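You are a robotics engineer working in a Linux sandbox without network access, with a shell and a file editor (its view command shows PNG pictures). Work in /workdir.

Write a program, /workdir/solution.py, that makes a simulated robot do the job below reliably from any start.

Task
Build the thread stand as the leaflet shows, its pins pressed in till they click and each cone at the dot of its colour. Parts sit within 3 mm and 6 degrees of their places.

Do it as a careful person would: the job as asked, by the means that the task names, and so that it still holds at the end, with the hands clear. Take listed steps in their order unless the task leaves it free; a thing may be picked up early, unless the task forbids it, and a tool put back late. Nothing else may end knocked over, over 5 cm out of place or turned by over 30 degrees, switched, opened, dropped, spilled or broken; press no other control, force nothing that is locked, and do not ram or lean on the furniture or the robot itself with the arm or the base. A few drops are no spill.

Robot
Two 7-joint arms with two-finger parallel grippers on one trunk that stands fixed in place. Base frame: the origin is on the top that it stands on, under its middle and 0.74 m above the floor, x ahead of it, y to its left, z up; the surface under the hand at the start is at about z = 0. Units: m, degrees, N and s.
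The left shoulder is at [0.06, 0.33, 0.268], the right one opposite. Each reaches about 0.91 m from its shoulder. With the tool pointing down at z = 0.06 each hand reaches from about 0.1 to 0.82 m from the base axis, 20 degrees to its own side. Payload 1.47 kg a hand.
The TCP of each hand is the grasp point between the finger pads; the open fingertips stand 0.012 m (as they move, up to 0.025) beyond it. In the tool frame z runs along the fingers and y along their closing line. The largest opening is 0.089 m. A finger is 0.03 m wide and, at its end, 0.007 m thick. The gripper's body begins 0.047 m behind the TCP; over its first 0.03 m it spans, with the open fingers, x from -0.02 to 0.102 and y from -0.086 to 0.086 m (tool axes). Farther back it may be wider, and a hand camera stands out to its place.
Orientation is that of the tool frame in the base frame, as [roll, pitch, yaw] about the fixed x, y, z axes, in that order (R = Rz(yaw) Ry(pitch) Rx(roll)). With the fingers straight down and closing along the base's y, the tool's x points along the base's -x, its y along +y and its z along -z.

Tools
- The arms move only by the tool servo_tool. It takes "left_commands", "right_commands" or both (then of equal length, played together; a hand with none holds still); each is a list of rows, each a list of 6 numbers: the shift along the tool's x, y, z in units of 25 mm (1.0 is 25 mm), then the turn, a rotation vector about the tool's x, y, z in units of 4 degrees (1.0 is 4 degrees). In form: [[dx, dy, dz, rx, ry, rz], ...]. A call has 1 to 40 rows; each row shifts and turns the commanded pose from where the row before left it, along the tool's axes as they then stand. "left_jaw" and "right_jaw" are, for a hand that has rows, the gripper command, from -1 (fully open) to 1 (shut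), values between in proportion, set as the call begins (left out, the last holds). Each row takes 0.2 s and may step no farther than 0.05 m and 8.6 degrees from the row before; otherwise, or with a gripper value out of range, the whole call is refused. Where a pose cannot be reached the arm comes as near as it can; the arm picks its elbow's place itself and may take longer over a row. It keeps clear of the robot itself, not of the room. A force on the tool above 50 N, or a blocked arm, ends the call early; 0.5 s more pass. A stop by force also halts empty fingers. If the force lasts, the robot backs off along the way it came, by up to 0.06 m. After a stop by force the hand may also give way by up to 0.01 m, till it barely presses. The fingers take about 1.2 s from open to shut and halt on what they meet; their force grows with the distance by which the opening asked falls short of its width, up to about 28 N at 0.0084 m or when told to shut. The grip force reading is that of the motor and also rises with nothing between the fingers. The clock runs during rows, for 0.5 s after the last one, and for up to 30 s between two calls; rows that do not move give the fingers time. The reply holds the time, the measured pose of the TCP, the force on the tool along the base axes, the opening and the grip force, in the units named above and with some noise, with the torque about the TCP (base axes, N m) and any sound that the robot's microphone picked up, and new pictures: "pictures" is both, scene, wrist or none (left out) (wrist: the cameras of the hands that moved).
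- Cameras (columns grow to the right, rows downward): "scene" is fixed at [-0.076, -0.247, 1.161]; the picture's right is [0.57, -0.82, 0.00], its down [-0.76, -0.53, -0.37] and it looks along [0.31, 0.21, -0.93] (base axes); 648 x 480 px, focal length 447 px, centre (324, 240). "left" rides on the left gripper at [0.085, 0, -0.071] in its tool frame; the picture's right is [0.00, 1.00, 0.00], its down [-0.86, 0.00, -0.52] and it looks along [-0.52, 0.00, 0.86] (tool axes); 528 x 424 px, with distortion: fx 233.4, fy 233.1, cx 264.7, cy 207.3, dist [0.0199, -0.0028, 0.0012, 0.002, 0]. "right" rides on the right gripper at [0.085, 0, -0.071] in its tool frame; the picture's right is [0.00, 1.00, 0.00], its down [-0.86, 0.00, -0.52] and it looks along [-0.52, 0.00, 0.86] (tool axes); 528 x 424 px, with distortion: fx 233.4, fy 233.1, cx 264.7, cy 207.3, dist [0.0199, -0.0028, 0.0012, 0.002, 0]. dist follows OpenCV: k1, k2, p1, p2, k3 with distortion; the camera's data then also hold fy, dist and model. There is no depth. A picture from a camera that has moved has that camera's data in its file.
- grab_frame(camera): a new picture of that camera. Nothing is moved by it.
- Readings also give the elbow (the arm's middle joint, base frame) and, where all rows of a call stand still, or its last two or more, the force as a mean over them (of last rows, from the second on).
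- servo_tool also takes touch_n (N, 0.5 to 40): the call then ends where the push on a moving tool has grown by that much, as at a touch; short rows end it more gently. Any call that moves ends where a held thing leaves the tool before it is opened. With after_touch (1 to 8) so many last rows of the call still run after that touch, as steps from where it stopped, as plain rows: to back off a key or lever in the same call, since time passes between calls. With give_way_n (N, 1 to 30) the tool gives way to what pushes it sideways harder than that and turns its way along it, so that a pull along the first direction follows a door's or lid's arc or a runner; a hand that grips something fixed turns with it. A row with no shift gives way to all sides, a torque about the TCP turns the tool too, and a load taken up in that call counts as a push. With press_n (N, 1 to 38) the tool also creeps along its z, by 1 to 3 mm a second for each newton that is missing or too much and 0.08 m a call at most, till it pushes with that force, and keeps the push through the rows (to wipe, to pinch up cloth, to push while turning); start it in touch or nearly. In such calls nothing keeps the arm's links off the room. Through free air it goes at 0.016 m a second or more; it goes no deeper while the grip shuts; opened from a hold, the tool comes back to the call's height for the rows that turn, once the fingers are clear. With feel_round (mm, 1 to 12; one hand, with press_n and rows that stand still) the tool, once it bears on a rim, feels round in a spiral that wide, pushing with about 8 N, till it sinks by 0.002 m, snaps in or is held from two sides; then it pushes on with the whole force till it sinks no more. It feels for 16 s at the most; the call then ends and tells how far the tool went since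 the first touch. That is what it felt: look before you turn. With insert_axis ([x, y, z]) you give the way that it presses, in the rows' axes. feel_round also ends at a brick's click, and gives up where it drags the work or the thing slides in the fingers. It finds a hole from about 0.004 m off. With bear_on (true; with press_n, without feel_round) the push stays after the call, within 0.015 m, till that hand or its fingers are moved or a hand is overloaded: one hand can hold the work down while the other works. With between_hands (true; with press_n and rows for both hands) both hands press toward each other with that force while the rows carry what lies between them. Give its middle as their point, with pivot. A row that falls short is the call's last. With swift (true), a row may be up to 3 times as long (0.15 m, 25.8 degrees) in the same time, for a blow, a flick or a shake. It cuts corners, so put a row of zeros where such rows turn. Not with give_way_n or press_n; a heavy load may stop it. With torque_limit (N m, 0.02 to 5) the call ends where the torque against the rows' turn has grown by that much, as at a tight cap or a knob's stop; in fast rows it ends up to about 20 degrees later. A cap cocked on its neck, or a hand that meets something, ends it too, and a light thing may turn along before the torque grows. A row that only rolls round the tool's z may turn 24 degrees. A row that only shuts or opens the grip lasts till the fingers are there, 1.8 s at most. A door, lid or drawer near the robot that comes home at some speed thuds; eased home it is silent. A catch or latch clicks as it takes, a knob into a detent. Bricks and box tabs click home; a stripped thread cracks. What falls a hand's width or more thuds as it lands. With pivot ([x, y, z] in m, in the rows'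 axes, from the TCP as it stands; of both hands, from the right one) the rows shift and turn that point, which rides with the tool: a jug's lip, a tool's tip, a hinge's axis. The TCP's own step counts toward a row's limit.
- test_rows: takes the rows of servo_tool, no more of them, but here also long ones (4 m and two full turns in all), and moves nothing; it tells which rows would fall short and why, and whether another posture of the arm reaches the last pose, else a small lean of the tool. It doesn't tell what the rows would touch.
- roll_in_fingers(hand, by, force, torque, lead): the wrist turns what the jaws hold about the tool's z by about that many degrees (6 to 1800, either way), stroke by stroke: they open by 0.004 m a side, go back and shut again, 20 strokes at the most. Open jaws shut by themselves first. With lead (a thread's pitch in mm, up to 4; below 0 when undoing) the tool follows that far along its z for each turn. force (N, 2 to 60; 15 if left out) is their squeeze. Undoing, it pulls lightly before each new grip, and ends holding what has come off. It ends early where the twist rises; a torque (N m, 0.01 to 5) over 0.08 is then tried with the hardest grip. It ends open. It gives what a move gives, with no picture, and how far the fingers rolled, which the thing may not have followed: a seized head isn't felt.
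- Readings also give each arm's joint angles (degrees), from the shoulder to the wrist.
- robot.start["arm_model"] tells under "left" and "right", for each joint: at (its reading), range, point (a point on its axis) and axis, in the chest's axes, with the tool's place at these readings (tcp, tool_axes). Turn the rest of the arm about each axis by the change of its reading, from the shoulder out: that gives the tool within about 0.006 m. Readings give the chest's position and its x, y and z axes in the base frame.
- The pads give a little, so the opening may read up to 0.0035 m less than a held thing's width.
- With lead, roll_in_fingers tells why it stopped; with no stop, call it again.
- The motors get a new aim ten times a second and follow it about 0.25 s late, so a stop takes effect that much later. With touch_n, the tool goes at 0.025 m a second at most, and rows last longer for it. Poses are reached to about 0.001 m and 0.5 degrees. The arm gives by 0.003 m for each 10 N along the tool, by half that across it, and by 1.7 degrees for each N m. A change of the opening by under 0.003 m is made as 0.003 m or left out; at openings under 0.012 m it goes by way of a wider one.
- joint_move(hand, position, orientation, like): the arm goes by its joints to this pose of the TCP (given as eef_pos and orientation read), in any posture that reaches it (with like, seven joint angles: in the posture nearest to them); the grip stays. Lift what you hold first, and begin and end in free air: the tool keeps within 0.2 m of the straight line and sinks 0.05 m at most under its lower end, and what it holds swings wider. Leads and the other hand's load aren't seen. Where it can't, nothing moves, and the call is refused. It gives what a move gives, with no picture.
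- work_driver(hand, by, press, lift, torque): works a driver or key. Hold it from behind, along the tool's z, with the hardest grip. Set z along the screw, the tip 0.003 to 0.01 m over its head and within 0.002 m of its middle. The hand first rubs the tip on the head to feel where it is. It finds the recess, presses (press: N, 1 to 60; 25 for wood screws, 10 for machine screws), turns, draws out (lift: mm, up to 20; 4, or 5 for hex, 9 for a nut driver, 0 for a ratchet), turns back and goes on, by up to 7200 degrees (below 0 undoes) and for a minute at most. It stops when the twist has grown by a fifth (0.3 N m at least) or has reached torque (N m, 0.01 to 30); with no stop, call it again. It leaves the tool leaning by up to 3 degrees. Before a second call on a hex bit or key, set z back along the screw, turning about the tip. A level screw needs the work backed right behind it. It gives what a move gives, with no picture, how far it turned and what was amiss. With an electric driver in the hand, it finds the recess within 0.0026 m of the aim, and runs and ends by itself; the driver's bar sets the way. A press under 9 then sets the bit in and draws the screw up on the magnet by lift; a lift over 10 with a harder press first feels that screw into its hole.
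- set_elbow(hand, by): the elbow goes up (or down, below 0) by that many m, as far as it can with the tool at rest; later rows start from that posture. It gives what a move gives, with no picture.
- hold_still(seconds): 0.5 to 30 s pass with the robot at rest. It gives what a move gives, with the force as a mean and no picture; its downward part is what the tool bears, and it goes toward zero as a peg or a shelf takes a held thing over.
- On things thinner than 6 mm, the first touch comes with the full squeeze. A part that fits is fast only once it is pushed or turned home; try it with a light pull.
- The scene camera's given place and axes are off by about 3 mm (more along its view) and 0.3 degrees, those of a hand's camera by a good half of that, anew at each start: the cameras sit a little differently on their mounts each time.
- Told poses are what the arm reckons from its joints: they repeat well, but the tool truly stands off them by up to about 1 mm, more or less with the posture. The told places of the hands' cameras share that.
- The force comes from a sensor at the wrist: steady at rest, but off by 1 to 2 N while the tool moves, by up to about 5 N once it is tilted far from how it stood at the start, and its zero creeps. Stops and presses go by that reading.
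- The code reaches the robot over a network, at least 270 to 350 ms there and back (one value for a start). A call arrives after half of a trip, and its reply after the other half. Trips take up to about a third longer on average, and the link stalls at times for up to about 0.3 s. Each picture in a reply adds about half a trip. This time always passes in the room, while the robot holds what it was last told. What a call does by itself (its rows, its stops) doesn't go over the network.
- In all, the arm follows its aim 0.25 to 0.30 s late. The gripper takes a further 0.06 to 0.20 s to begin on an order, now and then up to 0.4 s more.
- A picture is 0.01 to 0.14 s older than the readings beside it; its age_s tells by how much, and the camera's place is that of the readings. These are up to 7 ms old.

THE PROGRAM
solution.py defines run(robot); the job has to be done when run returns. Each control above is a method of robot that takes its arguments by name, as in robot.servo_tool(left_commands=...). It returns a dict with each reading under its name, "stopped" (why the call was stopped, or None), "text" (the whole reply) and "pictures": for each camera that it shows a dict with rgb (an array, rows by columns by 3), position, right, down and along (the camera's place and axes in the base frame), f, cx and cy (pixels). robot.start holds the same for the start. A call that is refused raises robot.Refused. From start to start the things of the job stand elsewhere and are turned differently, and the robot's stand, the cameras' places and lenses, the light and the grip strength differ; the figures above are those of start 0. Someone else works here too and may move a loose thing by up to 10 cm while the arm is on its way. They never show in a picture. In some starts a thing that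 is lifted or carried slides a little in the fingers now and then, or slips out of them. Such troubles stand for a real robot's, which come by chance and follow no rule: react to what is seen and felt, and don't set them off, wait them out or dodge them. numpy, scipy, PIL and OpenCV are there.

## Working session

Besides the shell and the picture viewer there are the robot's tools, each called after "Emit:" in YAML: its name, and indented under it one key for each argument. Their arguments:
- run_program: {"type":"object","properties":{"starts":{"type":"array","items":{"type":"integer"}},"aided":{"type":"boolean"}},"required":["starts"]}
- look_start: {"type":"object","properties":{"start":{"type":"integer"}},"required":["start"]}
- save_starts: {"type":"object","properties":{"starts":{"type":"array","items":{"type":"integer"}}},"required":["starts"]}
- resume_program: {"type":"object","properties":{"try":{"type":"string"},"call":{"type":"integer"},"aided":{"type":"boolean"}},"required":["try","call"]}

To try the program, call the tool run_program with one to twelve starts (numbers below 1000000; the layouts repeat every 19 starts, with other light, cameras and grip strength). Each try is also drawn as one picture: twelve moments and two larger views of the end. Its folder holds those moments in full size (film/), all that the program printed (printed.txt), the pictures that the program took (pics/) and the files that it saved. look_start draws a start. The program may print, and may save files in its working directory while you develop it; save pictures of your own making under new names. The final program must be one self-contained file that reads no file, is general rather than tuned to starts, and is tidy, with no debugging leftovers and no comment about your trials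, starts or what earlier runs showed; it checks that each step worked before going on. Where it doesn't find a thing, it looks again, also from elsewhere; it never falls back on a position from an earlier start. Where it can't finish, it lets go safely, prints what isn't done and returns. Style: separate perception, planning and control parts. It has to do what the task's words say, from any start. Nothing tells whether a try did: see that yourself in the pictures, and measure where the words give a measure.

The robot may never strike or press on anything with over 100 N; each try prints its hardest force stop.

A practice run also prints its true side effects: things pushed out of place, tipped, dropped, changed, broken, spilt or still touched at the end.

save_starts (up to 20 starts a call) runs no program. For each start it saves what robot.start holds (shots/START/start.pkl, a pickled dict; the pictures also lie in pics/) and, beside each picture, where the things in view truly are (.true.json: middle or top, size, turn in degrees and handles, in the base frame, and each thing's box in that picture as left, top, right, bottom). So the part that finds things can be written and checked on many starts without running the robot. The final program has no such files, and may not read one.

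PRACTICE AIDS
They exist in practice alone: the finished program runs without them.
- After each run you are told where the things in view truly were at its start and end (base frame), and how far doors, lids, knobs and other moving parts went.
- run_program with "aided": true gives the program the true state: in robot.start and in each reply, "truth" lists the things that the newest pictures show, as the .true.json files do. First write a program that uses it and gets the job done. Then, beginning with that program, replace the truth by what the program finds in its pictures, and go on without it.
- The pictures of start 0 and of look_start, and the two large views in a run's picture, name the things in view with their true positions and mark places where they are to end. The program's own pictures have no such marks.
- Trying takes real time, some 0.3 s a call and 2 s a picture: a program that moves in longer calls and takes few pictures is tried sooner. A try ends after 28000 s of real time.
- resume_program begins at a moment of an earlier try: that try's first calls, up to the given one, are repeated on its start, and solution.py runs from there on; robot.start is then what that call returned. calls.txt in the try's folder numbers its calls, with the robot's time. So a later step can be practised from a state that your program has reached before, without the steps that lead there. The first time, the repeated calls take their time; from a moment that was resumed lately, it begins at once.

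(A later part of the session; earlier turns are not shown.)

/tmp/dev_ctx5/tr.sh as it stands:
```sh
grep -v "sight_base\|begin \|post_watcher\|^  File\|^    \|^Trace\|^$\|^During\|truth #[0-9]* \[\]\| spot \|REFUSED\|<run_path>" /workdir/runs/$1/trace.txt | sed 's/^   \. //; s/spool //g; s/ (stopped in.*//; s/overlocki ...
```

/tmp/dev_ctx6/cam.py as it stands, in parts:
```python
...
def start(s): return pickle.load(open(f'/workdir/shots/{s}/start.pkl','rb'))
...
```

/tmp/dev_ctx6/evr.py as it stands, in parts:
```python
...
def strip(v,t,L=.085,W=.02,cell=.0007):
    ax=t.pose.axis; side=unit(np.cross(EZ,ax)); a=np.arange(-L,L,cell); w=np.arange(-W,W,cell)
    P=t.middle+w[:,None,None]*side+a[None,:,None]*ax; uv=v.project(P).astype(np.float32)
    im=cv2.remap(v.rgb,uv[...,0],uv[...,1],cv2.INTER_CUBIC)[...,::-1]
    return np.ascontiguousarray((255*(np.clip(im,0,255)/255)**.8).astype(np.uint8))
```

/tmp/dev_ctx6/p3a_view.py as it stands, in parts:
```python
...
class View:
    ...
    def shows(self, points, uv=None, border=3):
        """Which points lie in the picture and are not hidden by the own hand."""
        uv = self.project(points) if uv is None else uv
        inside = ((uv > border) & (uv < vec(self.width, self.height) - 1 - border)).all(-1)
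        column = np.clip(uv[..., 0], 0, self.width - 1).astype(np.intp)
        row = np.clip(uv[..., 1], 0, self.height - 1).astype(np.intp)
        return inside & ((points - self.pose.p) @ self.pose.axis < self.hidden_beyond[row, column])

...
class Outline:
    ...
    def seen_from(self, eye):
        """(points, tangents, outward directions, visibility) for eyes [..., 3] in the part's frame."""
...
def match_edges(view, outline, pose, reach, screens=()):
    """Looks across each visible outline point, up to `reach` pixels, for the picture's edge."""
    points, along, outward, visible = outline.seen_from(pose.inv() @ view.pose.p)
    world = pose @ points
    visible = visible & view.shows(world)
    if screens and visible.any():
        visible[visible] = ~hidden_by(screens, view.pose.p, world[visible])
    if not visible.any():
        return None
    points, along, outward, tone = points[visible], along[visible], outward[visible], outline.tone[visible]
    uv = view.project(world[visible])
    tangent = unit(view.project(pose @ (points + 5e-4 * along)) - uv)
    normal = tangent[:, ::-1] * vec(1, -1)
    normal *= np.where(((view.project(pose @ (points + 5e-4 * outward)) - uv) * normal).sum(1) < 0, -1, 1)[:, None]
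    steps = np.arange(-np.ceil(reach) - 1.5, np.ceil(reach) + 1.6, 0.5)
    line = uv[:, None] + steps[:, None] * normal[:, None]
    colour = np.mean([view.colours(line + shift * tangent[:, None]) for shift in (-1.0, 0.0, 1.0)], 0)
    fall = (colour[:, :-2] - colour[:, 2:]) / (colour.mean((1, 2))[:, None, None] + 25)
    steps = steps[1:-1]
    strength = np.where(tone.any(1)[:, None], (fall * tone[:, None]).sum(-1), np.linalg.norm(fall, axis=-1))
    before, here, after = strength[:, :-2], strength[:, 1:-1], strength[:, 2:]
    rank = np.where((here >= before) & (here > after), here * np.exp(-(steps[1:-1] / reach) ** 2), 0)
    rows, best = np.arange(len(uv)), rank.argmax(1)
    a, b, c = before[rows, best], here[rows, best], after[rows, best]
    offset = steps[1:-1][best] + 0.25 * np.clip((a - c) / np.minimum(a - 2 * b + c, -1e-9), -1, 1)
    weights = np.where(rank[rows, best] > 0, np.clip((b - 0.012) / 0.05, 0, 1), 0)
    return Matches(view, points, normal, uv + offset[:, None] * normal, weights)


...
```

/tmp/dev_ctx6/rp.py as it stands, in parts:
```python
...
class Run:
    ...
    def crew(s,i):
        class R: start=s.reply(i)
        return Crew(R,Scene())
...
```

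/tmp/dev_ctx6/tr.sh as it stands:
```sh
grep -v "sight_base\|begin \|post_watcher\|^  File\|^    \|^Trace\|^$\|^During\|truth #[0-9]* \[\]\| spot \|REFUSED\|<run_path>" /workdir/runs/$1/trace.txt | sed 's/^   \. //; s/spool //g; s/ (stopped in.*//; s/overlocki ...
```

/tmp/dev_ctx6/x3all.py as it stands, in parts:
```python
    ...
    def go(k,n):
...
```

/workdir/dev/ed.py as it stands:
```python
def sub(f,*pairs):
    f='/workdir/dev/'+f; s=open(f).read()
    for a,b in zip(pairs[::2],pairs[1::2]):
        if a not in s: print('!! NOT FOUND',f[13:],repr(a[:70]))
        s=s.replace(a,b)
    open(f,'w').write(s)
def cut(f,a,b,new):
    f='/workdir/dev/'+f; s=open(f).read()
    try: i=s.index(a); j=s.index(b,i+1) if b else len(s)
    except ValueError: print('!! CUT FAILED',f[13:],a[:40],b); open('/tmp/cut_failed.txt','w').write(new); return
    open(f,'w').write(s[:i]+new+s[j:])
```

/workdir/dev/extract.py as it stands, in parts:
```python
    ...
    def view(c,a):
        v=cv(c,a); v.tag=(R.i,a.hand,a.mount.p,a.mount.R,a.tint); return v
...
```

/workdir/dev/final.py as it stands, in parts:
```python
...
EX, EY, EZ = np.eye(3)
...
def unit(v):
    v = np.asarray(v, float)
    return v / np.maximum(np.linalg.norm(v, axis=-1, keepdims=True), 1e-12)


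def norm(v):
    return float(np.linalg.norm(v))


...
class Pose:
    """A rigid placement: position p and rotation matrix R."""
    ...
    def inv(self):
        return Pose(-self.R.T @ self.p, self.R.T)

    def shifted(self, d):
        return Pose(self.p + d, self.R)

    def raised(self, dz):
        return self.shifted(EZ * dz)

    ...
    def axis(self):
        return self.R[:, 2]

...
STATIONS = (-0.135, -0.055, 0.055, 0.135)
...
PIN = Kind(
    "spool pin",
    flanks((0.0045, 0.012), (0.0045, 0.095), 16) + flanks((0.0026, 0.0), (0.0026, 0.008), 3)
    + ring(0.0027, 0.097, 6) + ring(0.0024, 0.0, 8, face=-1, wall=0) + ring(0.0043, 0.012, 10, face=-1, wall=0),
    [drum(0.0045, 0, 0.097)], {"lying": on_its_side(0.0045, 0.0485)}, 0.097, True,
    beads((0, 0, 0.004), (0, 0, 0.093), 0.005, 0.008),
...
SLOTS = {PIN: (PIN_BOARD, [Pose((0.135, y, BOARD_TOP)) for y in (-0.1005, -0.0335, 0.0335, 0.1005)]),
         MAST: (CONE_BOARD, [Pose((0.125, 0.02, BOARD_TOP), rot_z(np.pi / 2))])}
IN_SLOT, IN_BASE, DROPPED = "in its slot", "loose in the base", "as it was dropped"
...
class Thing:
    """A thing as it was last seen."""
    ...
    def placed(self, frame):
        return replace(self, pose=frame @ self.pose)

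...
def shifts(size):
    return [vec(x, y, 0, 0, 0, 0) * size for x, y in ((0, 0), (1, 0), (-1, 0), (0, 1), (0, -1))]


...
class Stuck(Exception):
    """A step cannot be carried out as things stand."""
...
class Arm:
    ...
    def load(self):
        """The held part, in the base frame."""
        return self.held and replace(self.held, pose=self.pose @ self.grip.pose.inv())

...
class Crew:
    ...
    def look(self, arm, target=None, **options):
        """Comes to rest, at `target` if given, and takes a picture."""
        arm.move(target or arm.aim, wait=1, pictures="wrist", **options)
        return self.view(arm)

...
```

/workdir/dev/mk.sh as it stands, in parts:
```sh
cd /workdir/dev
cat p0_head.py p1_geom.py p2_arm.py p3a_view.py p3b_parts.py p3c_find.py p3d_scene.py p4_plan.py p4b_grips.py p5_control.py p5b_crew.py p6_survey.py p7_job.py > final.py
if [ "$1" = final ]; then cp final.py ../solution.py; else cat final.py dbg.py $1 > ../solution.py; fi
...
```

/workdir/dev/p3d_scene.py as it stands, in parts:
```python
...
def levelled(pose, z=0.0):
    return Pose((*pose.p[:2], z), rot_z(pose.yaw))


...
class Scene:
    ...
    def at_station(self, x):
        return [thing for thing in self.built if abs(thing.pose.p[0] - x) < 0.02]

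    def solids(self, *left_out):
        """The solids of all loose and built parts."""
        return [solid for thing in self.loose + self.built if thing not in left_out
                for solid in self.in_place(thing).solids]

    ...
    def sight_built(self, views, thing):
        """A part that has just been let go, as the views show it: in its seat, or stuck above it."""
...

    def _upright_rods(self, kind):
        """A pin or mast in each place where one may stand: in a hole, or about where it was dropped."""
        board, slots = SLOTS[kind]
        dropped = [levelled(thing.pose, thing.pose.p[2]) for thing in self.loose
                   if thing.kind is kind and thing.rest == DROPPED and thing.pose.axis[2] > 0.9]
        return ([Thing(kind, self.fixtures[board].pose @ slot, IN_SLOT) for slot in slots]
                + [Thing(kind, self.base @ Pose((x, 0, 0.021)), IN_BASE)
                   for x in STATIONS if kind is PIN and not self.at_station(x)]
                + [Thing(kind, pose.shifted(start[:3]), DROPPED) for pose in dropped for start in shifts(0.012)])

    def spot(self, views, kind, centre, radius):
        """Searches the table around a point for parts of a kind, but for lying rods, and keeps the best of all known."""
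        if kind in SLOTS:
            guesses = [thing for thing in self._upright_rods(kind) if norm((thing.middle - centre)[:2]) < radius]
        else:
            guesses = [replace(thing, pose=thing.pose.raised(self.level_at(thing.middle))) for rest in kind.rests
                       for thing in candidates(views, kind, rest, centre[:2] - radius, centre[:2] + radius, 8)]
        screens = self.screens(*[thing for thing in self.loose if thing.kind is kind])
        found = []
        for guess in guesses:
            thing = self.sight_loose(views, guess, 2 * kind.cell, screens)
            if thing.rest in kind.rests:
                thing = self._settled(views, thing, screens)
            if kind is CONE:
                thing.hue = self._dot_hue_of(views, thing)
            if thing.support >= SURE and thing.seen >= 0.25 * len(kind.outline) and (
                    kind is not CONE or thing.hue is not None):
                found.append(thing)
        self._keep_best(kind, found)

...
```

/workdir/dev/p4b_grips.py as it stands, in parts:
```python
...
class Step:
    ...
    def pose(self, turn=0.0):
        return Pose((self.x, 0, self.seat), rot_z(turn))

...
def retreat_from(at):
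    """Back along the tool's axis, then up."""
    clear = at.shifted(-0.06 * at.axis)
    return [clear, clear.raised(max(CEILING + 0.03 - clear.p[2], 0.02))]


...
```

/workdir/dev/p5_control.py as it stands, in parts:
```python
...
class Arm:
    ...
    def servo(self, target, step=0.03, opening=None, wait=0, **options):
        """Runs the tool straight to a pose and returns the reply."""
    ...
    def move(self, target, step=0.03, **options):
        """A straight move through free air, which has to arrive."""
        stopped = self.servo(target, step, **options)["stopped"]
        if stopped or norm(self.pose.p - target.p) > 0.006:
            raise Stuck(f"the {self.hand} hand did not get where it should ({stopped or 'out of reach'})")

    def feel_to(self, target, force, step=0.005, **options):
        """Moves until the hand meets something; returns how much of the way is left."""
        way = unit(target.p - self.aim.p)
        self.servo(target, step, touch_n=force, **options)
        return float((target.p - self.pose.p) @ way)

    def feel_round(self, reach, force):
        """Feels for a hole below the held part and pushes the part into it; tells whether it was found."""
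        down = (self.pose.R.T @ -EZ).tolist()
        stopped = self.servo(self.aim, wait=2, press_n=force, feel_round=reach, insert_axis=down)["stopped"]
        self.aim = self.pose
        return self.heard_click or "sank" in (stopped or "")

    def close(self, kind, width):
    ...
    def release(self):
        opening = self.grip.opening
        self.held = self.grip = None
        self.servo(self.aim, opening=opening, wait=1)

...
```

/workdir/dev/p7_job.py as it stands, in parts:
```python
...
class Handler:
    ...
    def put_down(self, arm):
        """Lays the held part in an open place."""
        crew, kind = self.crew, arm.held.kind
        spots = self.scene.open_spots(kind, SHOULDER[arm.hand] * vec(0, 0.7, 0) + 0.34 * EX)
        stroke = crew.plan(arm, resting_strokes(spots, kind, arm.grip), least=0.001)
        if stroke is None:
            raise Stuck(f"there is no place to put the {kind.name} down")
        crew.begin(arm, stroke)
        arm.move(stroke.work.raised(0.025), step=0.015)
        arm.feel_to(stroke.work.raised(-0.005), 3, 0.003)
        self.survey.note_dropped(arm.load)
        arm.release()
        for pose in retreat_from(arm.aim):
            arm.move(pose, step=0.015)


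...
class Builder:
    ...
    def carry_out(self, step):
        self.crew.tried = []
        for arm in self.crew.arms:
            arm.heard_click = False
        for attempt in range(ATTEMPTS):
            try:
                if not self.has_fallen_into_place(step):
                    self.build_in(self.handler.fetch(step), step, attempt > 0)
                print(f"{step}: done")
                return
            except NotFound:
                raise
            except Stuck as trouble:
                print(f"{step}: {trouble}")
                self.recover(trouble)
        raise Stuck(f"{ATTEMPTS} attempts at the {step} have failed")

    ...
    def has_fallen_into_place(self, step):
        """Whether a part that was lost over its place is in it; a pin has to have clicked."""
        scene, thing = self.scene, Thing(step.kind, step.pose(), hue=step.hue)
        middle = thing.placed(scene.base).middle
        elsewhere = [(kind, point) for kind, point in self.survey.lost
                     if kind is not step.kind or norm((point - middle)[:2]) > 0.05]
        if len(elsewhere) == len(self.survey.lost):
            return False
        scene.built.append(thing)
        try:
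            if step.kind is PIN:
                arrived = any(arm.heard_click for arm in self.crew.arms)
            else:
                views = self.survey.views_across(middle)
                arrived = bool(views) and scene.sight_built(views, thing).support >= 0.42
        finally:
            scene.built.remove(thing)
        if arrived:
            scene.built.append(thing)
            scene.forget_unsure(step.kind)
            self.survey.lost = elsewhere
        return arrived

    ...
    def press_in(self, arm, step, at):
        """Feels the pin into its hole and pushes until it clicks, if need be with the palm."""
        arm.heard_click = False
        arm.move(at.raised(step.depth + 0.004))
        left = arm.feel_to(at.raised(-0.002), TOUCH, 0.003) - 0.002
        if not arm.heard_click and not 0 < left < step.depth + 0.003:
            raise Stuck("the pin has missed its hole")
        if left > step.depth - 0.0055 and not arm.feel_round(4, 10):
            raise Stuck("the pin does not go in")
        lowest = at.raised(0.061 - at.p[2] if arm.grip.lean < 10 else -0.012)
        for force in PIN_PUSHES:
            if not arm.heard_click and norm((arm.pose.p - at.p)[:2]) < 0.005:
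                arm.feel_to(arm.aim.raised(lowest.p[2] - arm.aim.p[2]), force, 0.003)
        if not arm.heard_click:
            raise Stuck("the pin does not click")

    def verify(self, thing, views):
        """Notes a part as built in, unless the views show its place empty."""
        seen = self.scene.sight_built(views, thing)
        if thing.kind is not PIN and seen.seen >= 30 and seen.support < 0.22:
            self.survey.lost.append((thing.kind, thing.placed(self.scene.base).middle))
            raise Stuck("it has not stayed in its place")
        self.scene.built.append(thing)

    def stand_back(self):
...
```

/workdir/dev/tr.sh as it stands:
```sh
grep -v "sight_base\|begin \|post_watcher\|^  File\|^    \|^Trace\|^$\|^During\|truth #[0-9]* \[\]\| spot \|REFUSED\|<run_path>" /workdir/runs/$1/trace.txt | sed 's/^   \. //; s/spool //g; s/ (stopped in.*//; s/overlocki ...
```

```bash
cd /workdir/dev; sh tr.sh 020_start103 170 | grep -n -B12 -A3 -m1 "did not get where"; ./py <<'E'
from rp import *
R=Run('020_start103')
for i in range(96,112):
    n,k,r=R.log[i]
    if not isinstance(r,dict): print(i,n,r); continue
    rows=k.get('left_commands'); 
    print(i,n,{a:b for a,b in k.items() if 'commands' not in a and a not in('like','orientation','hand','insert_axis')}, len(rows or []), (np.sum(rows,0)[:3]*25).round(1) if rows else '', np.array(r['left_eef_pos'])*1e3, r['left_force'], r['left_opening'], (r['stopped'] or '')[:50], [l for l in r['text'].splitlines() if l.startswith('heard') or 'since' in l])
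E
```

```text
25-#79 feel_to 14N left 19.4 z 0.0804 F[-1.2, -1.1, -0.8] w0.0087 click
26-#82 sight_built pin 2v d[-0.8  1.6 -1.4] tilt 2.0 s0.79/104
27-pin 2: done
28-#84 sight pin/in [500.7 497.2  57.5] s0.87/32 d [ 0.4 -0.2 -0. ] up1.00
29-#85 sight pin/in [501.1 497.1  57.3] s0.85/64 d [ 0.4 -0.1 -0.2] up1.00
30-#86 feel_to 5N left -0.1 z 0.0727 F[-0.2, 0.1, -0.1] w0.0269
31-#86 take pin/in [501.7 496.8  57.6] s0.94/28 d [ 0.6 -0.3  0.3]
32-#87 close_on left w0.0087 g26.6 lean 0 hold [ 0.  0. 52.] play 0.018
33-#98 refit_held pin d[-0.1  0.8 -0.4] r[ 0.2  0.6 -0. ] foot[0.7 0.2 0.4] s0.68/124 TRUE[-0.5  1.4  0.3] t0
34-#101 feel_to 5N left 7.0 z 0.0860 F[-0.1, -0.9, -2.8] w0.0087
35-#102 feel_to 14N left 21.5 z 0.0825 F[-0.1, -0.5, -5.7] w0.0087
36-#103 feel_to 26N left 9.3 z 0.0703 F[-9.3, 3.4, 17.1] w0.0087 click
37:pin 3: the left hand did not get where it should (out of reach)
38-#106 feel_to 20N left 0.0 z 0.1629 F[-0.2, -0.1, -0.4] w0.0269 click
39-#107 feel_to 20N left -0.6 z 0.1513 F[0.1, -0.1, -0.3] w0.0888
40-#109 sight pin/in [500.7 564.5  57.5] s0.74/32 d [ 0.3  0.  -0. ] up1.00 TRUE[-0.7  0.5 -0.5] t0
96 servo_tool {'pictures': 'wrist'} 0  [241.1 102.3 119.7] [-0.3, -0.1, -0.6] 0.0087  []
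97 servo_tool {'pictures': 'wrist', 'touch_n': 5} 3 [ 0.1 -0.1 13. ] [240.8 102.3 106.7] [-0.2, 0.0, -0.8] 0.0087  []
98 servo_tool {'pictures': 'wrist'} 0  [240.9 102.3 106.8] [-0.4, 0.0, -0.5] 0.0087  []
99 servo_tool {} 1 [ 0.7 -0.8  0. ] [240.6 103.3 106.7] [-0.3, -0.1, -0.9] 0.0087  []
100 servo_tool {} 1 [ 0.1 -0.  10. ] [239.8 103.4  96.7] [-0.3, 0.0, -0.6] 0.0087  []
101 servo_tool {'touch_n': 5} 7 [ 0.2 -0.1 18. ] [240.5 102.6  86. ] [-0.1, -0.9, -2.8] 0.0087 stopped in row 6 (left hand): the force on the too []
102 servo_tool {'touch_n': 14} 9 [ 0.3 -0.1 25. ] [240.4 102.5  82.5] [-0.1, -0.5, -5.7] 0.0087 stopped in row 4 (left hand): the force on the too []
103 servo_tool {'touch_n': 26} 8 [ 0.3 -0.  21.5] [240.7 100.5  70.3] [-9.3, 3.4, 17.1] 0.0087  ['heard: snap']
104 servo_tool {'left_jaw': 0.392575928008999} 2 [0. 0. 0.] [240.5 100.5  70.3] [-0.2, -0.1, -0.1] 0.0269  []
105 servo_tool {'pictures': 'wrist'} 5 [ -0.  -0. -60.] [240.3 103.3 122.9] [-0.4, 0.1, -0.4] 0.0269  []
106 servo_tool {'touch_n': 20} 8 [ -0.2   0.1 -40. ] [240.6 104.  162.9] [-0.2, -0.1, -0.4] 0.0269  []
107 servo_tool {'touch_n': 20} 0  [240.6 104.  163. ] [-0.2, 0.0, -0.4] 0.0269  []
108 joint_move {'position': [0.5003714974901043, 0.564436135803485, 0.169999961779258]} 0  [500.2 564.7 169.7] [-0.2, -0.1, -0.4] 0.0269  []
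109 servo_tool {'pictures': 'wrist', 'left_jaw': 0.392575928008999} 2 [0. 0. 0.] [500.8 564.2 169.8] [-0.2, -0.2, -0.4] 0.0269  []
110 servo_tool {'pictures': 'wrist'} 4 [-0.3  0.2 42. ] [500.6 564.6 127.8] [-0.1, 0.0, -0.7] 0.0269  []
111 servo_tool {'touch_n': 5, 'pictures': 'wrist'} 12 [-0.2  0.1 55. ] [500.6 564.7  72.9] [-0.3, 0.1, -0.3] 0.0269  []
```

```bash
cd /workdir/dev; ./py <<'E'
from rp import *
# all pin insertions in logged runs: how feel_round ended, and where the click was heard
import collections
C=collections.Counter(); rows=[]
for d in sorted(glob.glob('/workdir/runs/01[789]_start*')+glob.glob('/workdir/runs/020_start*')):
    try: log=pickle.load(open(d+'/log.pkl','rb'))
    except Exception: continue
    for i,(n,k,r) in enumerate(log):
        if isinstance(r,dict) and isinstance(k,dict) and 'feel_round' in k:
            h='left' if 'left_commands' in k else 'right'
            went=[l for l in r['text'].splitlines() if 'since' in l]
            z=float(went[0].split(',')[-1].strip(' ]'))*1e3 if went else None
            click='heard' in r['text']; st=(r['stopped'] or '')
            nxt='heard' in ''.join(e[2]['text'] for e in log[i+1:i+4] if isinstance(e[2],dict))
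            key=(click,'sank' in st, st[30:70] if 'sank' not in st else '',nxt)
            C[key]+=1
            if not click: rows.append((os.path.basename(d),i,z,key,r[h+'_force'][2], round((log[i-1][2][h+'_eef_pos'][2]-r[h+'_eef_pos'][2])*1e3,1)))
for k,v in C.items(): print(k,v)
for r in rows: print(r)
E
```

```text
(True, True, '', False) 47
(False, True, '', True) 11
(False, False, '', False) 3
('018_start79', 81, -6.0, (False, True, '', True), -0.9, 6.2)
('018_start81', 129, -6.3, (False, True, '', True), -0.5, 6.5)
('018_start85', 133, -4.5, (False, False, '', False), 9.5, 6.1)
('018_start85', 151, -4.8, (False, True, '', True), 1.0, 6.3)
('019_start91', 129, -7.4, (False, True, '', True), -2.4, 7.8)
('019_start93', 111, -5.1000000000000005, (False, True, '', True), 0.9, 5.1)
('019_start94', 109, -5.3, (False, True, '', True), 0.2, 5.3)
('019_start99', 163, -7.4, (False, True, '', True), -0.4, 7.4)
('020_start100', 56, -7.8, (False, False, '', False), 7.4, 8.0)
('020_start100', 151, -5.3, (False, True, '', True), 0.2, 5.1)
('020_start108', 202, -7.7, (False, True, '', True), 0.2, 8.1)
('020_start109', 57, -5.1000000000000005, (False, True, '', True), -0.2, 6.5)
('020_start110', 85, -5.1000000000000005, (False, True, '', True), 0.4, 5.3)
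('020_start111', 219, -4.7, (False, False, '', False), 5.1, 6.4)
```

```bash
cd /workdir/dev; ./py <<'E'
from rp import *
for name,a,b in (('020_start111',226,262),('018_start85',131,137),('020_start100',54,60)):
  R=Run(name); print(name)
  for i in range(a,b):
    n,k,r=R.log[i]
    if not isinstance(r,dict): print(i,n,r); continue
    h='left'
    H=[l for l in r['text'].splitlines() if l.startswith('heard') or 'since' in l]
    if name=='020_start111' and not H and not r['stopped']: continue
    rows=k.get('left_commands'); 
    print(i,n,{a:b for a,b in k.items() if 'commands' not in a and a not in('like','orientation','hand','insert_axis','position')}, len(rows or []), (np.sum(rows,0)[:3]*25).round(1) if rows else '', np.array(r['left_eef_pos'])*1e3, r['left_force'], r['left_opening'], (r['stopped'] or '')[:50], H, r['time'])
E
```

```text
020_start111
240 servo_tool {'touch_n': 5} 36 [ -1.    0.9 140. ] [240.4 -35.  291.8] [1.4, -2.5, -13.0] 0.0092 stopped in row 3 (left hand): the force on the too [] 602.4
241 servo_tool {'touch_n': 20} 24 [   1.7    0.2 -120. ] [241.5 -35.5 352.3] [0.5, -0.7, 0.0] 0.0 stopped in row 12 (left hand): the held thing left ['heard: snap, thud'] 605.5
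018_start85
131 servo_tool {} 1 [-0.1 -0.  10. ] [183.9 162.2  96. ] [0.0, 0.1, -0.4] 0.0087  [] 285.8
132 servo_tool {'touch_n': 5} 7 [-0.1 -0.1 18. ] [183.6 162.7  87.5] [0.2, -0.1, -2.9] 0.0087 stopped in row 5 (left hand): the force on the too [] 287.8
133 servo_tool {'press_n': 10, 'feel_round': 4} 3 [0. 0. 0.] [182.7 164.7  81.4] [3.3, -4.4, 9.5] 0.0087  ['the left tool went since the first touch: [-0.0013, 0.0025, -0.0045]'] 305.3
134 servo_tool {'touch_n': 30} 26 [   1.8   -1.1 -126.9] [179.3 165.6 204.5] [0.1, 0.2, -0.4] 0.0087  [] 311.4
135 servo_tool {'touch_n': 30} 0  [179.3 165.6 204.3] [0.1, 0.2, -0.6] 0.0087  [] 313.6
136 joint_move {} 0  [179.3 165.7 204.3] [0.1, 0.5, -0.5] 0.0087  [] 317.1
020_start100
54 servo_tool {} 1 [ 0.1  0.  10. ] [139.6 -72.7  96.9] [0.2, 0.1, -0.4] 0.0089  [] 131.9
55 servo_tool {'touch_n': 5} 7 [ 0.3  0.  18. ] [139.5 -73.   90.6] [-0.2, 0.3, 0.3] 0.0089 stopped in row 5 (left hand): the force on the too [] 133.6
56 servo_tool {'press_n': 10, 'feel_round': 4} 3 [0. 0. 0.] [136.4 -71.9  82.6] [0.8, -2.6, 7.4] 0.0089  ['the left tool went since the first touch: [-0.003, 0.0014, -0.0078]'] 151.1
57 servo_tool {'touch_n': 20} 24 [  -2.1    0.2 -120. ] [137.1 -70.3 198.1] [0.1, 0.0, -0.8] 0.0089  [] 156.8
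58 servo_tool {'touch_n': 20} 0  [137.1 -70.3 197.8] [0.1, 0.0, -0.7] 0.0089  [] 158.5
59 joint_move {} 0  [133.4 -46.9 209.7] [0.0, -0.1, -0.6] 0.0089  [] 160.6
```

```bash
cd /workdir/dev; python3 - <<'E'
from ed import *
sub('p5_control.py',
'''        """A straight move through free air, which has to arrive."""
        stopped = self.servo(target, step, **options)["stopped"]
        if stopped or norm(self.pose.p - target.p) > 0.006:
            raise Stuck(f"the {self.hand} hand did not get where it should ({stopped or 'out of reach'})")
''','''        """A straight move through free air, which has to arrive; a hand that was pressing may need a second go."""
        for _ in range(2):
            stopped = self.servo(target, step, **options)["stopped"]
            if stopped:
                raise Stuck(f"the {self.hand} hand did not get where it should ({stopped})")
            if norm(self.pose.p - target.p) < 0.006:
                return
        raise Stuck(f"the {self.hand} hand does not reach where it should")
''',
'''        down = (self.pose.R.T @ -EZ).tolist()
        stopped = self.servo(self.aim, wait=2, press_n=force, feel_round=reach, insert_axis=down)["stopped"]
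        self.aim = self.pose
        return self.heard_click or "sank" in (stopped or "")
''','''        down, height = (self.pose.R.T @ -EZ).tolist(), self.pose.p[2]
        stopped = self.servo(self.aim, wait=2, press_n=force, feel_round=reach, insert_axis=down)["stopped"]
        self.aim = self.pose
        return self.heard_click or "sank" in (stopped or "") or height - self.pose.p[2] > 0.004

    def holds_fast(self):
        """Whether the held part withstands a light pull."""
        return self.feel_to(self.aim.raised(0.03), 7, 0.003) > 0.015
''')
sub('p7_job.py',
'''                if not self.has_fallen_into_place(step):
''','''                if not self.scene.is_built(step.kind, step.x) and not self.has_fallen_into_place(step):
''',
'''        arm.release()
        self.verify(thing, [crew.look(arm, pose, step=0.015) for pose in retreat_from(arm.aim)])
''','''        scene.built.append(thing)
        arm.release()
        self.verify(thing, [crew.look(arm, pose, step=0.015) for pose in retreat_from(arm.aim)])
''',
'''        if not arm.heard_click:
            raise Stuck("the pin does not click")

    def verify(self, thing, views):
        """Notes a part as built in, unless the views show its place empty."""
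        seen = self.scene.sight_built(views, thing)
        if thing.kind is not PIN and seen.seen >= 30 and seen.support < 0.22:
            self.survey.lost.append((thing.kind, thing.placed(self.scene.base).middle))
            raise Stuck("it has not stayed in its place")
        self.scene.built.append(thing)
''','''        if not arm.heard_click and not arm.holds_fast():
            raise Stuck("the pin does not click")

    def verify(self, thing, views):
        """Raises if the views show that the place of a part that has just been let go is empty."""
        seen = self.scene.sight_built(views, thing)
        if thing.kind is not PIN and seen.seen >= 30 and seen.support < 0.22:
            self.scene.built.remove(thing)
            self.survey.lost.append((thing.kind, thing.placed(self.scene.base).middle))
            raise Stuck("it has not stayed in its place")
''',
'norm((arm.pose.p - at.p)[:2]) < 0.005:','norm((arm.pose.p - at.p)[:2]) < 0.006:')
sub('p3d_scene.py',
'''    def solids(self, *left_out):
        """The solids of all loose''','''    def is_built(self, kind, x):
        return any(thing.kind is kind for thing in self.at_station(x))

    def solids(self, *left_out):
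        """The solids of all loose''')
cut('p3d_scene.py','    def _upright_rods','    def spot(self','''    def _upright_rods(self, kind):
        """A pin or mast in each place where one may stand: in a hole, or the mast about where it was dropped."""
        board, slots = SLOTS[kind]
        rods = [Thing(kind, self.fixtures[board].pose @ slot, IN_SLOT) for slot in slots]
        if kind is PIN:
            return rods + [Thing(kind, self.base @ Pose((x, 0, z)), IN_BASE)
                           for x in STATIONS if not self.at_station(x) for z in (0.021, 0.026)]
        dropped = [levelled(thing.pose, thing.pose.p[2]) for thing in self.loose
                   if thing.kind is kind and thing.rest == DROPPED and thing.pose.axis[2] > 0.9]
        return rods + [Thing(kind, pose.shifted(start[:3]), DROPPED) for pose in dropped for start in shifts(0.012)]

''')
sub('p3a_view.py',
'''    points, along, outward, visible = outline.seen_from(pose.inv() @ view.pose.p)
    world = pose @ points
    visible = visible & view.shows(world)
''','''    eye = pose.inv() @ view.pose.p
    points, along, outward, visible = outline.seen_from(eye)
    world = pose @ points
    is_end_on = np.abs((unit(along) * unit(eye - points)).sum(1)) > 0.98
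    visible = visible & view.shows(world) & ~is_end_on
''')
E
cat p4b_grips.py
```

```text
# =====================================================================================
# Planning: the building steps, grips and strokes
# =====================================================================================

CEILING = 0.145  # nothing but the mast and the guide on it reaches this height
STEEPEST = 62  # degrees between the tool and straight down
PLAYS = (0.018, 0.008)  # of open fingers: as a rule, and where there is little room
MEETING_POINTS = (vec(0.36, 0, 0.27), vec(0.3, 0.05, 0.36), vec(0.4, -0.05, 0.42))


@dataclass
class Step:
    """One part's place on the base: its foot's height when seated, and when it first meets what it goes on.

    A part with a `drop` is let go that far above its seat."""
    kind: Kind
    x: float
    seat: float
    mouth: float
    hue: float = None
    drop: float = 0.0

    @property
    def depth(self):
        return self.mouth - self.seat - self.drop

    @property
    def is_tight(self):
        return self.kind in (PIN, MAST, GUIDE)

    def pose(self, turn=0.0):
        return Pose((self.x, 0, self.seat), rot_z(turn))

    def __str__(self):
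        return self.kind.name + (f" {STATIONS.index(self.x) + 1}" if self.x in STATIONS else "")


def building_steps(dot_hues):
    """The leaflet's order. A pad is let go where the palm stops it, and slides down the rest of its pin."""
    return ([Step(PIN, x, 0.017, BOSS_TOP) for x in STATIONS]
            + [Step(PAD, x, 0.017, 0.114, drop=0.03) for x in STATIONS]
            + [Step(HOLDER, x, 0.029, 0.114) for x in STATIONS]
            + [Step(CONE, x, 0.025, 0.114, hue) for x, hue in zip(STATIONS, dot_hues)]
            + [Step(MAST, 0, 0.017, SOCKET_TOP), Step(GUIDE, 0, 0.201, 0.217)])


@dataclass(eq=False)
class Hold:
    """A place where the finger pads may take a part, in the part's frame; a final one serves to build it in."""
    point: tuple
    width: float
    across: np.ndarray = None
    cost: float = 0.0
    is_final: bool = True


HOLDS = {
    PIN: [Hold((0, 0, 0.052), 0.009), Hold((0, 0, 0.075), 0.009, cost=1)]
         + [Hold((0, 0, z), 0.009, is_final=False) for z in (0.016, 0.032)],
    PAD: [Hold((0, 0, 0.004), 0.054)],
    HOLDER: [Hold((0, 0, 0.029), 0.033), Hold((0, 0, 0.02), 0.034, cost=1)],
    CONE: [Hold((0, 0, 0.082), 0.042), Hold((0, 0, 0.066), 0.046, cost=1), Hold((0, 0, 0.035), 0.052, is_final=False)],
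    MAST: [Hold((0, 0, 0.158), 0.008, EX), Hold((0, 0, 0.158), 0.016, EY, 1)]
          + [Hold((0, 0, z), width, across, cost, False)
             for z, cost in ((0.1, 0), (0.05, 1)) for width, across in ((0.008, EX), (0.016, EY))],
    GUIDE: [Hold((0, 0, 0.024), 0.025, EY)]
           + [Hold((side * x, 0, 0.022), width, across, cost, False) for side in (-1, 1)
              for x, cost in ((0.045, 0), (0.09, 2)) for width, across in ((0.025, EY), (0.008, EZ))]}


@dataclass
class Grip:
    """The tool's pose in a part's frame; `play` is how much wider than the part the fingers come to it."""
    hold: Hold
    pose: Pose
    play: float

    @property
    def opening(self):
        return self.hold.width + self.play

    @property
    def lean(self):
        """Degrees between the tool and straight down while the part is built in."""
        return angle_between(self.pose.axis, -EZ)

    @property
    def is_final(self):
        return self.hold.is_final and self.lean < 55

    @property
    def spheres(self):
        return moved_spheres(self.pose, hand_spheres(self.opening))


def grips_on(thing, level=-1.0, play=PLAYS[0]):
    """The grips that come at a thing from above and keep the fingertips off the level that it rests on."""
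    up = thing.pose.R[2]
    for hold in HOLDS[thing.kind]:
        if hold.across is not None:
            closings = [hold.across, -hold.across]
        elif abs(up[2]) > 0.7:
            closings = list(rot_z(np.radians(np.arange(0, 360, 20))) @ thing.pose.R[0] * vec(1, 1, 0))
        else:
            closings = [np.cross(up, EZ), np.cross(EZ, up)]
        for closing in map(unit, closings):
            straight = -EZ if abs(closing[2]) < 0.5 else EY
            for angle in np.radians(np.arange(-180, 180, 15)):
                approach = rot_of(angle * closing) @ straight
                if angle_between(approach, -up) <= STEEPEST and abs(closing @ up) < 0.4:
                    pose = _tool_on(hold, np.column_stack([np.cross(closing, approach), closing, approach]),
                                    up, (thing.pose @ vec(*hold.point))[2] - level)
                    if pose:
                        yield Grip(hold, pose, play)


def _tool_on(hold, axes, up, height):
    """Puts the hold in the middle of the pads, or as much nearer to their lowest corner as the level asks."""
    tip, (slant, roll, down) = fingertip(hold.width), up @ axes
    height -= max(abs(roll) - 0.03, 0) * (hold.width / 2 + 0.016)
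    for aside in (0.0, 0.008):
        beyond = max(0.012, tip + (0.0015 + (0.015 - aside) * abs(slant) - height) / -down)
        if beyond < tip - 0.0015:
            return Pose(hold.point - axes @ vec(-np.sign(slant) * aside, 0, beyond), axes)
    return None


@functools.lru_cache(maxsize=None)
def final_grips(kind, hold):
    """The grips that serve to build a part in and lie well away from a hold."""
    return [grip for grip in grips_on(Thing(kind, Pose()))
            if grip.is_final and norm(vec(*grip.hold.point) - hold.point) > 0.03]


def takeovers(kind, grip):
    """The final grips, best first, with which the other hand can take a part that is held so."""
    held = grip.spheres
    finals = [other for other in final_grips(kind, grip.hold) if -0.77 < other.pose.axis @ grip.pose.axis < 0.94]
    for other in sorted(finals, key=takeover_cost(grip)):
        if gap_between(other.spheres, held) > 0.009:
            yield other


def takeover_cost(grip):
    return lambda other: (other.hold.cost + other.lean / 12
                          + max(angle_between(other.pose.axis, grip.pose.axis) - 100, 0) / 8)


def rests_within_reach(kind, grip):
    """(rank, pose) of each way to put a part down from a grip with the tool not too flat.

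    The last resort for a rod is to lean it far over on its foot."""
    closing = grip.pose.R[:, 1]
    rolls = np.arctan2(closing[0], closing[1]) * kind.is_round + vec(0, np.pi)
    ways = [(rank, rest @ Pose(R=rot_z(roll))) for rank, rest in enumerate(kind.rests.values()) for roll in rolls]
    for turn in (rot_of(angle * closing) for angle in (-1.0, 1.0) if kind in SLOTS):
        ways.append((2, Pose(vec(*turn[:2, 2] * -0.55 * kind.height, 0.006), turn)))
    for rank, pose in ways:
        tool = pose @ grip.pose
        if angle_between(tool.axis, -EZ) <= STEEPEST and abs(tool.R[2, 1]) < 0.3:
            yield rank, pose


def grip_cost(thing, grip):
    """What a grip costs, with the hand-over or the putting down that it calls for."""
    cost = grip.hold.cost + angle_between(thing.pose.R @ grip.pose.axis, -EZ) / 20
    if grip.is_final:
        return cost + grip.lean / 15
    other = next(takeovers(thing.kind, grip), None)
    if other:
        return cost + 4 + takeover_cost(grip)(other)
    return cost + 10 + 5 * min((rank for rank, _ in rests_within_reach(thing.kind, grip)), default=3)


def pick_stroke(thing, grip, cost=0.0):
    """From high up along the tool's axis to the grip, then straight up."""
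    at = thing.pose @ grip.pose
    way = max((CEILING + 0.025 - at.p[2]) / -at.axis[2], 0.085)
    lowest = (thing.pose @ thing.kind.hull[:, :3])[:, 2].min() - 0.01
    return Stroke([at.shifted(-way * at.axis), at, at.raised(max(CEILING - lowest, 0.03))],
                  hand_spheres(grip.opening), cost, grip)


def picking_strokes(thing, levels, play, final):
    """The strokes that pick a part up in a grip that is final, or in one that is not."""
    ways = [thing, thing.end_for_end()] if thing.kind is MAST and thing.rest in MAST.rests else [thing]
    return [pick_stroke(way, grip, grip_cost(way, grip) + 2 * PLAYS.index(play)) for way in ways for level in levels
            for grip in grips_on(way, level, play) if grip.is_final == final]


def shoving_strokes(thing, level, room_at):
    """Strokes in which the shut fingers push a lying part by one end: lengthwise, then aslant towards more room."""
    half, frame, strokes = thing.kind.half_length, frame_of(thing), []
    for turn, length, veer in itertools.product((0, np.pi), (0.005, 0.06, 0.12), (-0.026, 0.026)):
        end = Pose((*frame.p[:2], level), frame.R @ rot_z(turn)) @ Pose((-half, 0, 0))
        path = [vec(-0.012, 0, 0), vec(length, 0, 0), vec(length + 0.037, veer, 0)]
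        room = room_at(end @ np.linspace(path[-1], path[-1] + vec(2 * half, -veer, 0), 7) + 0.004 * EZ, level)
        cost = 8 * length + 150 * max(0.028 - room[:2].min(), 0) + 5 * (room.min() < 0.001)
        for heading, depth, edge in ((90, 0.007, 0.0125), (270, 0.007, 0.0125), (0, 0.015, 0.005), (180, 0.015, 0.005)):
            for aside in (0, np.sign(veer) * edge):
                tools = [end @ Pose(point + vec(-depth, aside, fingertip(0) + 0.002), tool_down(heading))
                         for point in path]
                strokes.append(Stroke([tools[0].raised(CEILING), *tools, tools[-1].raised(CEILING)], hand_spheres(0),
                                      cost + (aside != 0)))
    return strokes


def retreat_from(at):
    """Back along the tool's axis, then up."""
    clear = at.shifted(-0.06 * at.axis)
    return [clear, clear.raised(max(CEILING + 0.03 - clear.p[2], 0.02))]


def put_stroke(goal, grip, rise, cost=0.0):
    """From above down to where the held part stands at `goal`, and away."""
    at = goal @ grip.pose
    return Stroke([at.raised(rise), at, *retreat_from(at)], hand_spheres(grip.opening), cost, grip)


def building_strokes(base, step, grip):
    rise = max(CEILING, step.mouth + 0.04) - step.seat - step.drop
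    turns = np.radians(np.arange(0, 360, 20 if step.kind.is_round else 180))
    return [put_stroke((base @ step.pose(turn)).raised(step.drop), grip, rise) for turn in turns]


def resting_strokes(spots, kind, grip):
    """Strokes that put a held part down on one of the spots, at best the way up in which it is built in."""
    return [put_stroke(Pose(spot + 0.003 * EZ, rot_z(turn)) @ pose, grip, CEILING - spot[2], 5 * rank + 0.5 * order)
            for rank, pose in rests_within_reach(kind, grip) for order, spot in enumerate(spots)
            for turn in np.radians(np.arange(0, 360, 30))]


def meeting_strokes(giver, kind, grip):
    """Pairs of strokes, best first, in which the hands stand in a V and pass a part from one to the other."""
    across = -np.sign(SHOULDER[giver][1]) * EY
    for other in itertools.islice(takeovers(kind, grip), 12):
        down, over = unit(grip.pose.axis + other.pose.axis), unit(grip.pose.axis - other.pose.axis)
        in_part = Pose(grip.hold.point, np.column_stack([np.cross(over, down), over, down]))
        for point, turn in itertools.product(MEETING_POINTS, np.radians([0, -35, 35])):
            part = Pose(point, rot_z(turn) @ np.column_stack([np.cross(across, -EZ), across, -EZ])) @ in_part.inv()
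            give, take = part @ grip.pose, part @ other.pose
            yield (Stroke([give, give, give.shifted(-0.08 * give.axis)], None, 0.0, grip),
                   Stroke([take.shifted(-0.11 * take.axis), take], hand_spheres(other.opening), 0.0, other))


def viewing_strokes(target, distance, headings, lean, tool, cost=0.0):
    """Tool poses from which the hand's camera looks at a point."""
    turns = [tool_down(heading, lean) for heading in headings]
    return [Stroke([Pose(target - turn @ (distance * CAMERA_LOOKS + CAMERA_AT), turn)], tool, cost) for turn in turns]


def watching_strokes(target, eye, is_hidden, tool):
    """Tool poses whose camera sees a point from the side, across the line of sight from another `eye`."""
    turns = [(tool_down(heading, lean), lean) for heading in range(0, 360, 30) for lean in (-25, 5, 28, 55)]
    strokes = []
    for side, slope, distance in itertools.product(range(0, 360, 30), (30, 42, 55), (0.26, 0.34)):
        camera = target + distance * rot_z(np.radians(side)) @ rot_y(np.radians(-slope)) @ EX
        parallax = norm(np.cross(unit(camera - target), unit(eye - target)))
        if parallax > 0.5 and not is_hidden(camera):
            for turn, lean in turns:
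                sight = turn.T @ unit(target - camera)
                off_centre = angle_between(sight, CAMERA_LOOKS)
                if off_centre < 33 and sight[0] > -0.55:
                    cost = 4 * (1 - parallax) + 8 * (distance - 0.26) + off_centre / 60 + abs(lean) / 80
                    strokes.append(Stroke([Pose(camera - turn @ CAMERA_AT, turn)], tool, cost))
    return strokes


def parking_strokes(hand, tool, busy):
    """Places above the things and around the own shoulder, at best far from a `busy` point."""
    spots = [SHOULDER[hand] + vec(0.36 * np.cos(a), 0.36 * np.sin(a), 0.12) for a in np.radians(range(-80, 81, 20))]
    return [Stroke([Pose(spot, tool_down(heading))], tool, 10 * max(0.5 - norm((spot - busy)[:2]), 0))
            for spot in spots for heading in range(0, 360, 60)]
```

```bash
cd /workdir/dev; sh tr.sh 020_start106 170 | grep -n "" | sed -n '/INJECT/,$p' | cut -c1-190 | tail -70
```

```text
454:#2010 confirm 3v hint pin/ly [557.9 145.2   9. ] s0.89/0 -> no
455:#2013 confirm 4v hint pin/ly [557.9 145.2   9. ] s0.89/0 -> no
456:#2018 confirm 2v hint pin/ly [557.5 210.3   9. ] s0.87/0 -> no
457:#2020 confirm 3v hint pin/ly [557.5 210.3   9. ] s0.87/0 -> no
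458:#2023 confirm 4v hint pin/ly [557.5 210.3   9. ] s0.87/0 -> no
459:#2029 confirm 2v hint pin/ly [561.7  67.1   9. ] s0.58/0 -> no
460:#2031 confirm 3v hint pin/ly [561.7  67.1   9. ] s0.58/0 -> no
461:#2034 confirm 4v hint pin/ly [561.7  67.1   9. ] s0.58/0 -> no
462:#2040 confirm 2v hint pin/ly [ 514.2 -149.4    9. ] s0.54/0 -> no
463:#2042 confirm 3v hint pin/ly [ 514.2 -149.4    9. ] s0.54/0 -> no
464:#2044 confirm 4v hint pin/ly [ 514.2 -149.4    9. ] s0.54/0 -> no
465:#2049 confirm 2v hint pin/ly [558.2 184.9   9. ] s0.43/0 -> no
466:#2052 confirm 3v hint pin/ly [558.2 184.9   9. ] s0.43/0 -> no
467:#2055 confirm 4v hint pin/ly [558.2 184.9   9. ] s0.43/0 -> no
468:#2059 confirm 2v hint pin/ly [ 513.4 -123.5    9. ] s0.40/0 -> no
469:#2061 confirm 3v hint pin/ly [ 513.4 -123.5    9. ] s0.40/0 -> no
470:#2063 confirm 4v hint pin/ly [ 513.4 -123.5    9. ] s0.40/0 -> no
471:#2068 confirm 2v hint pin/ly [557.4  84.6   9. ] s0.39/0 -> no
472:#2070 confirm 3v hint pin/ly [557.4  84.6   9. ] s0.39/0 -> no
473:#2073 confirm 4v hint pin/ly [557.4  84.6   9. ] s0.39/0 -> no
474:#2084 confirm 2v hint pin/ly [ 518.3 -474.5    9. ] s0.41/0 -> no
475:#2086 confirm 3v hint pin/ly [ 518.3 -474.5    9. ] s0.41/0 -> no
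476:#2090 confirm 2v hint pin/ly [ 519.6 -449.6    9. ] s0.41/0 -> no
477:#2095 confirm 2v hint pin/ly [ 373.3 -585.1    9. ] s0.37/0 -> no
478:#2097 confirm 3v hint pin/ly [ 373.3 -585.1    9. ] s0.37/0 -> no
479:#2099 confirm 4v hint pin/ly [ 373.3 -585.1    9. ] s0.37/0 -> no
480:#2103 confirm 2v hint pin/ly [ 399.3 -586.4    9. ] s0.37/0 -> no
481:#2105 confirm 3v hint pin/ly [ 399.3 -586.4    9. ] s0.37/0 -> no
482:#2107 confirm 4v hint pin/ly [ 399.3 -586.4    9. ] s0.37/0 -> no
483:#2115 confirm 2v hint pin/ly [243.6  70.2   9. ] s0.43/0 -> no
484:#2118 confirm 3v hint pin/ly [243.6  70.2   9. ] s0.43/0 -> no
485:#2120 confirm 4v hint pin/ly [243.6  70.2   9. ] s0.43/0 -> no
486:#2128 confirm 2v hint pin/ly [ 315.3 -524.5    9. ] s0.38/0 -> no
487:#2130 confirm 3v hint pin/ly [ 315.3 -524.5    9. ] s0.38/0 -> no
488:#2132 confirm 4v hint pin/ly [ 315.3 -524.5    9. ] s0.38/0 -> no
489:#2147 confirm 2v hint pin/ly [562.2 384.3   9. ] s0.83/0 -> no
490:#2149 confirm 3v hint pin/ly [562.2 384.3   9. ] s0.83/0 -> no
491:#2152 confirm 4v hint pin/ly [562.2 384.3   9. ] s0.83/0 -> no
492:#2158 confirm 2v hint pin/ly [554.6 244.2   9. ] s0.68/0 -> no
493:#2160 confirm 3v hint pin/ly [554.6 244.2   9. ] s0.68/0 -> no
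494:#2163 confirm 4v hint pin/ly [554.6 244.2   9. ] s0.68/0 -> no
495:#2168 confirm 2v hint pin/ly [555.8 356.1   9. ] s0.52/0 -> no
496:#2170 confirm 3v hint pin/ly [555.8 356.1   9. ] s0.52/0 -> no
497:#2173 confirm 4v hint pin/ly [555.8 356.1   9. ] s0.52/0 -> no
498:#2178 confirm 2v hint pin/ly [530.6  -4.8   9. ] s0.46/0 -> no
499:#2180 confirm 3v hint pin/ly [530.6  -4.8   9. ] s0.46/0 -> no
500:#2182 confirm 4v hint pin/ly [530.6  -4.8   9. ] s0.46/0 -> no
501:#2188 confirm 2v hint pin/ly [561.2 363.4   9. ] s0.39/0 -> no
502:#2191 confirm 3v hint pin/ly [561.2 363.4   9. ] s0.39/0 -> no
503:#2194 confirm 4v hint pin/ly [561.2 363.4   9. ] s0.39/0 -> no
504:#2199 confirm 2v hint pin/ly [450.6 193.2   9. ] s0.39/0 -> no
505:#2201 confirm 3v hint pin/ly [450.6 193.2   9. ] s0.39/0 -> no
506:#2203 confirm 4v hint pin/ly [450.6 193.2   9. ] s0.39/0 -> no
507:#2207 confirm 2v hint pin/ly [551. 260.   9.] s0.36/0 -> no
508:#2209 confirm 3v hint pin/ly [551. 260.   9.] s0.36/0 -> no
509:#2212 confirm 4v hint pin/ly [551. 260.   9.] s0.36/0 -> no
510:#2220 confirm 2v hint pin/ly [ 434.8 -586.1    9. ] s0.35/0 -> no
511:#2222 confirm 3v hint pin/ly [ 434.8 -586.1    9. ] s0.35/0 -> no
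512:#2224 confirm 4v hint pin/ly [ 434.8 -586.1    9. ] s0.35/0 -> no
513:#2239 confirm 2v hint pin/ly [552.6 434.2   9. ] s0.60/0 -> no
514:#2245 confirm 2v hint pin/ly [559.1 263.1   9. ] s0.39/0 -> no
515:#2247 confirm 3v hint pin/ly [559.1 263.1   9. ] s0.39/0 -> no
516:#2250 confirm 4v hint pin/ly [559.1 263.1   9. ] s0.39/0 -> no
517:#2256 confirm 2v hint pin/ly [554.2 354.7   9. ] s0.37/0 -> no
518:#2259 confirm 3v hint pin/ly [554.2 354.7   9. ] s0.37/0 -> no
519:#2261 confirm 4v hint pin/ly [554.2 354.7   9. ] s0.37/0 -> no
520:#2267 confirm 2v hint pin/ly [559.5 355.1   9. ] s0.35/0 -> no
521:#2270 confirm 3v hint pin/ly [559.5 355.1   9. ] s0.35/0 -> no
522:#2273 confirm 4v hint pin/ly [559.5 355.1   9. ] s0.35/0 -> no
523:Giving up: no pin is to be seen. Not done: pin 4, felt pad 1, felt pad 2, felt pad 3, felt pad 4, cone holder 1, cone holder 2, cone holder 3, cone holder 4, cone 1, cone
```

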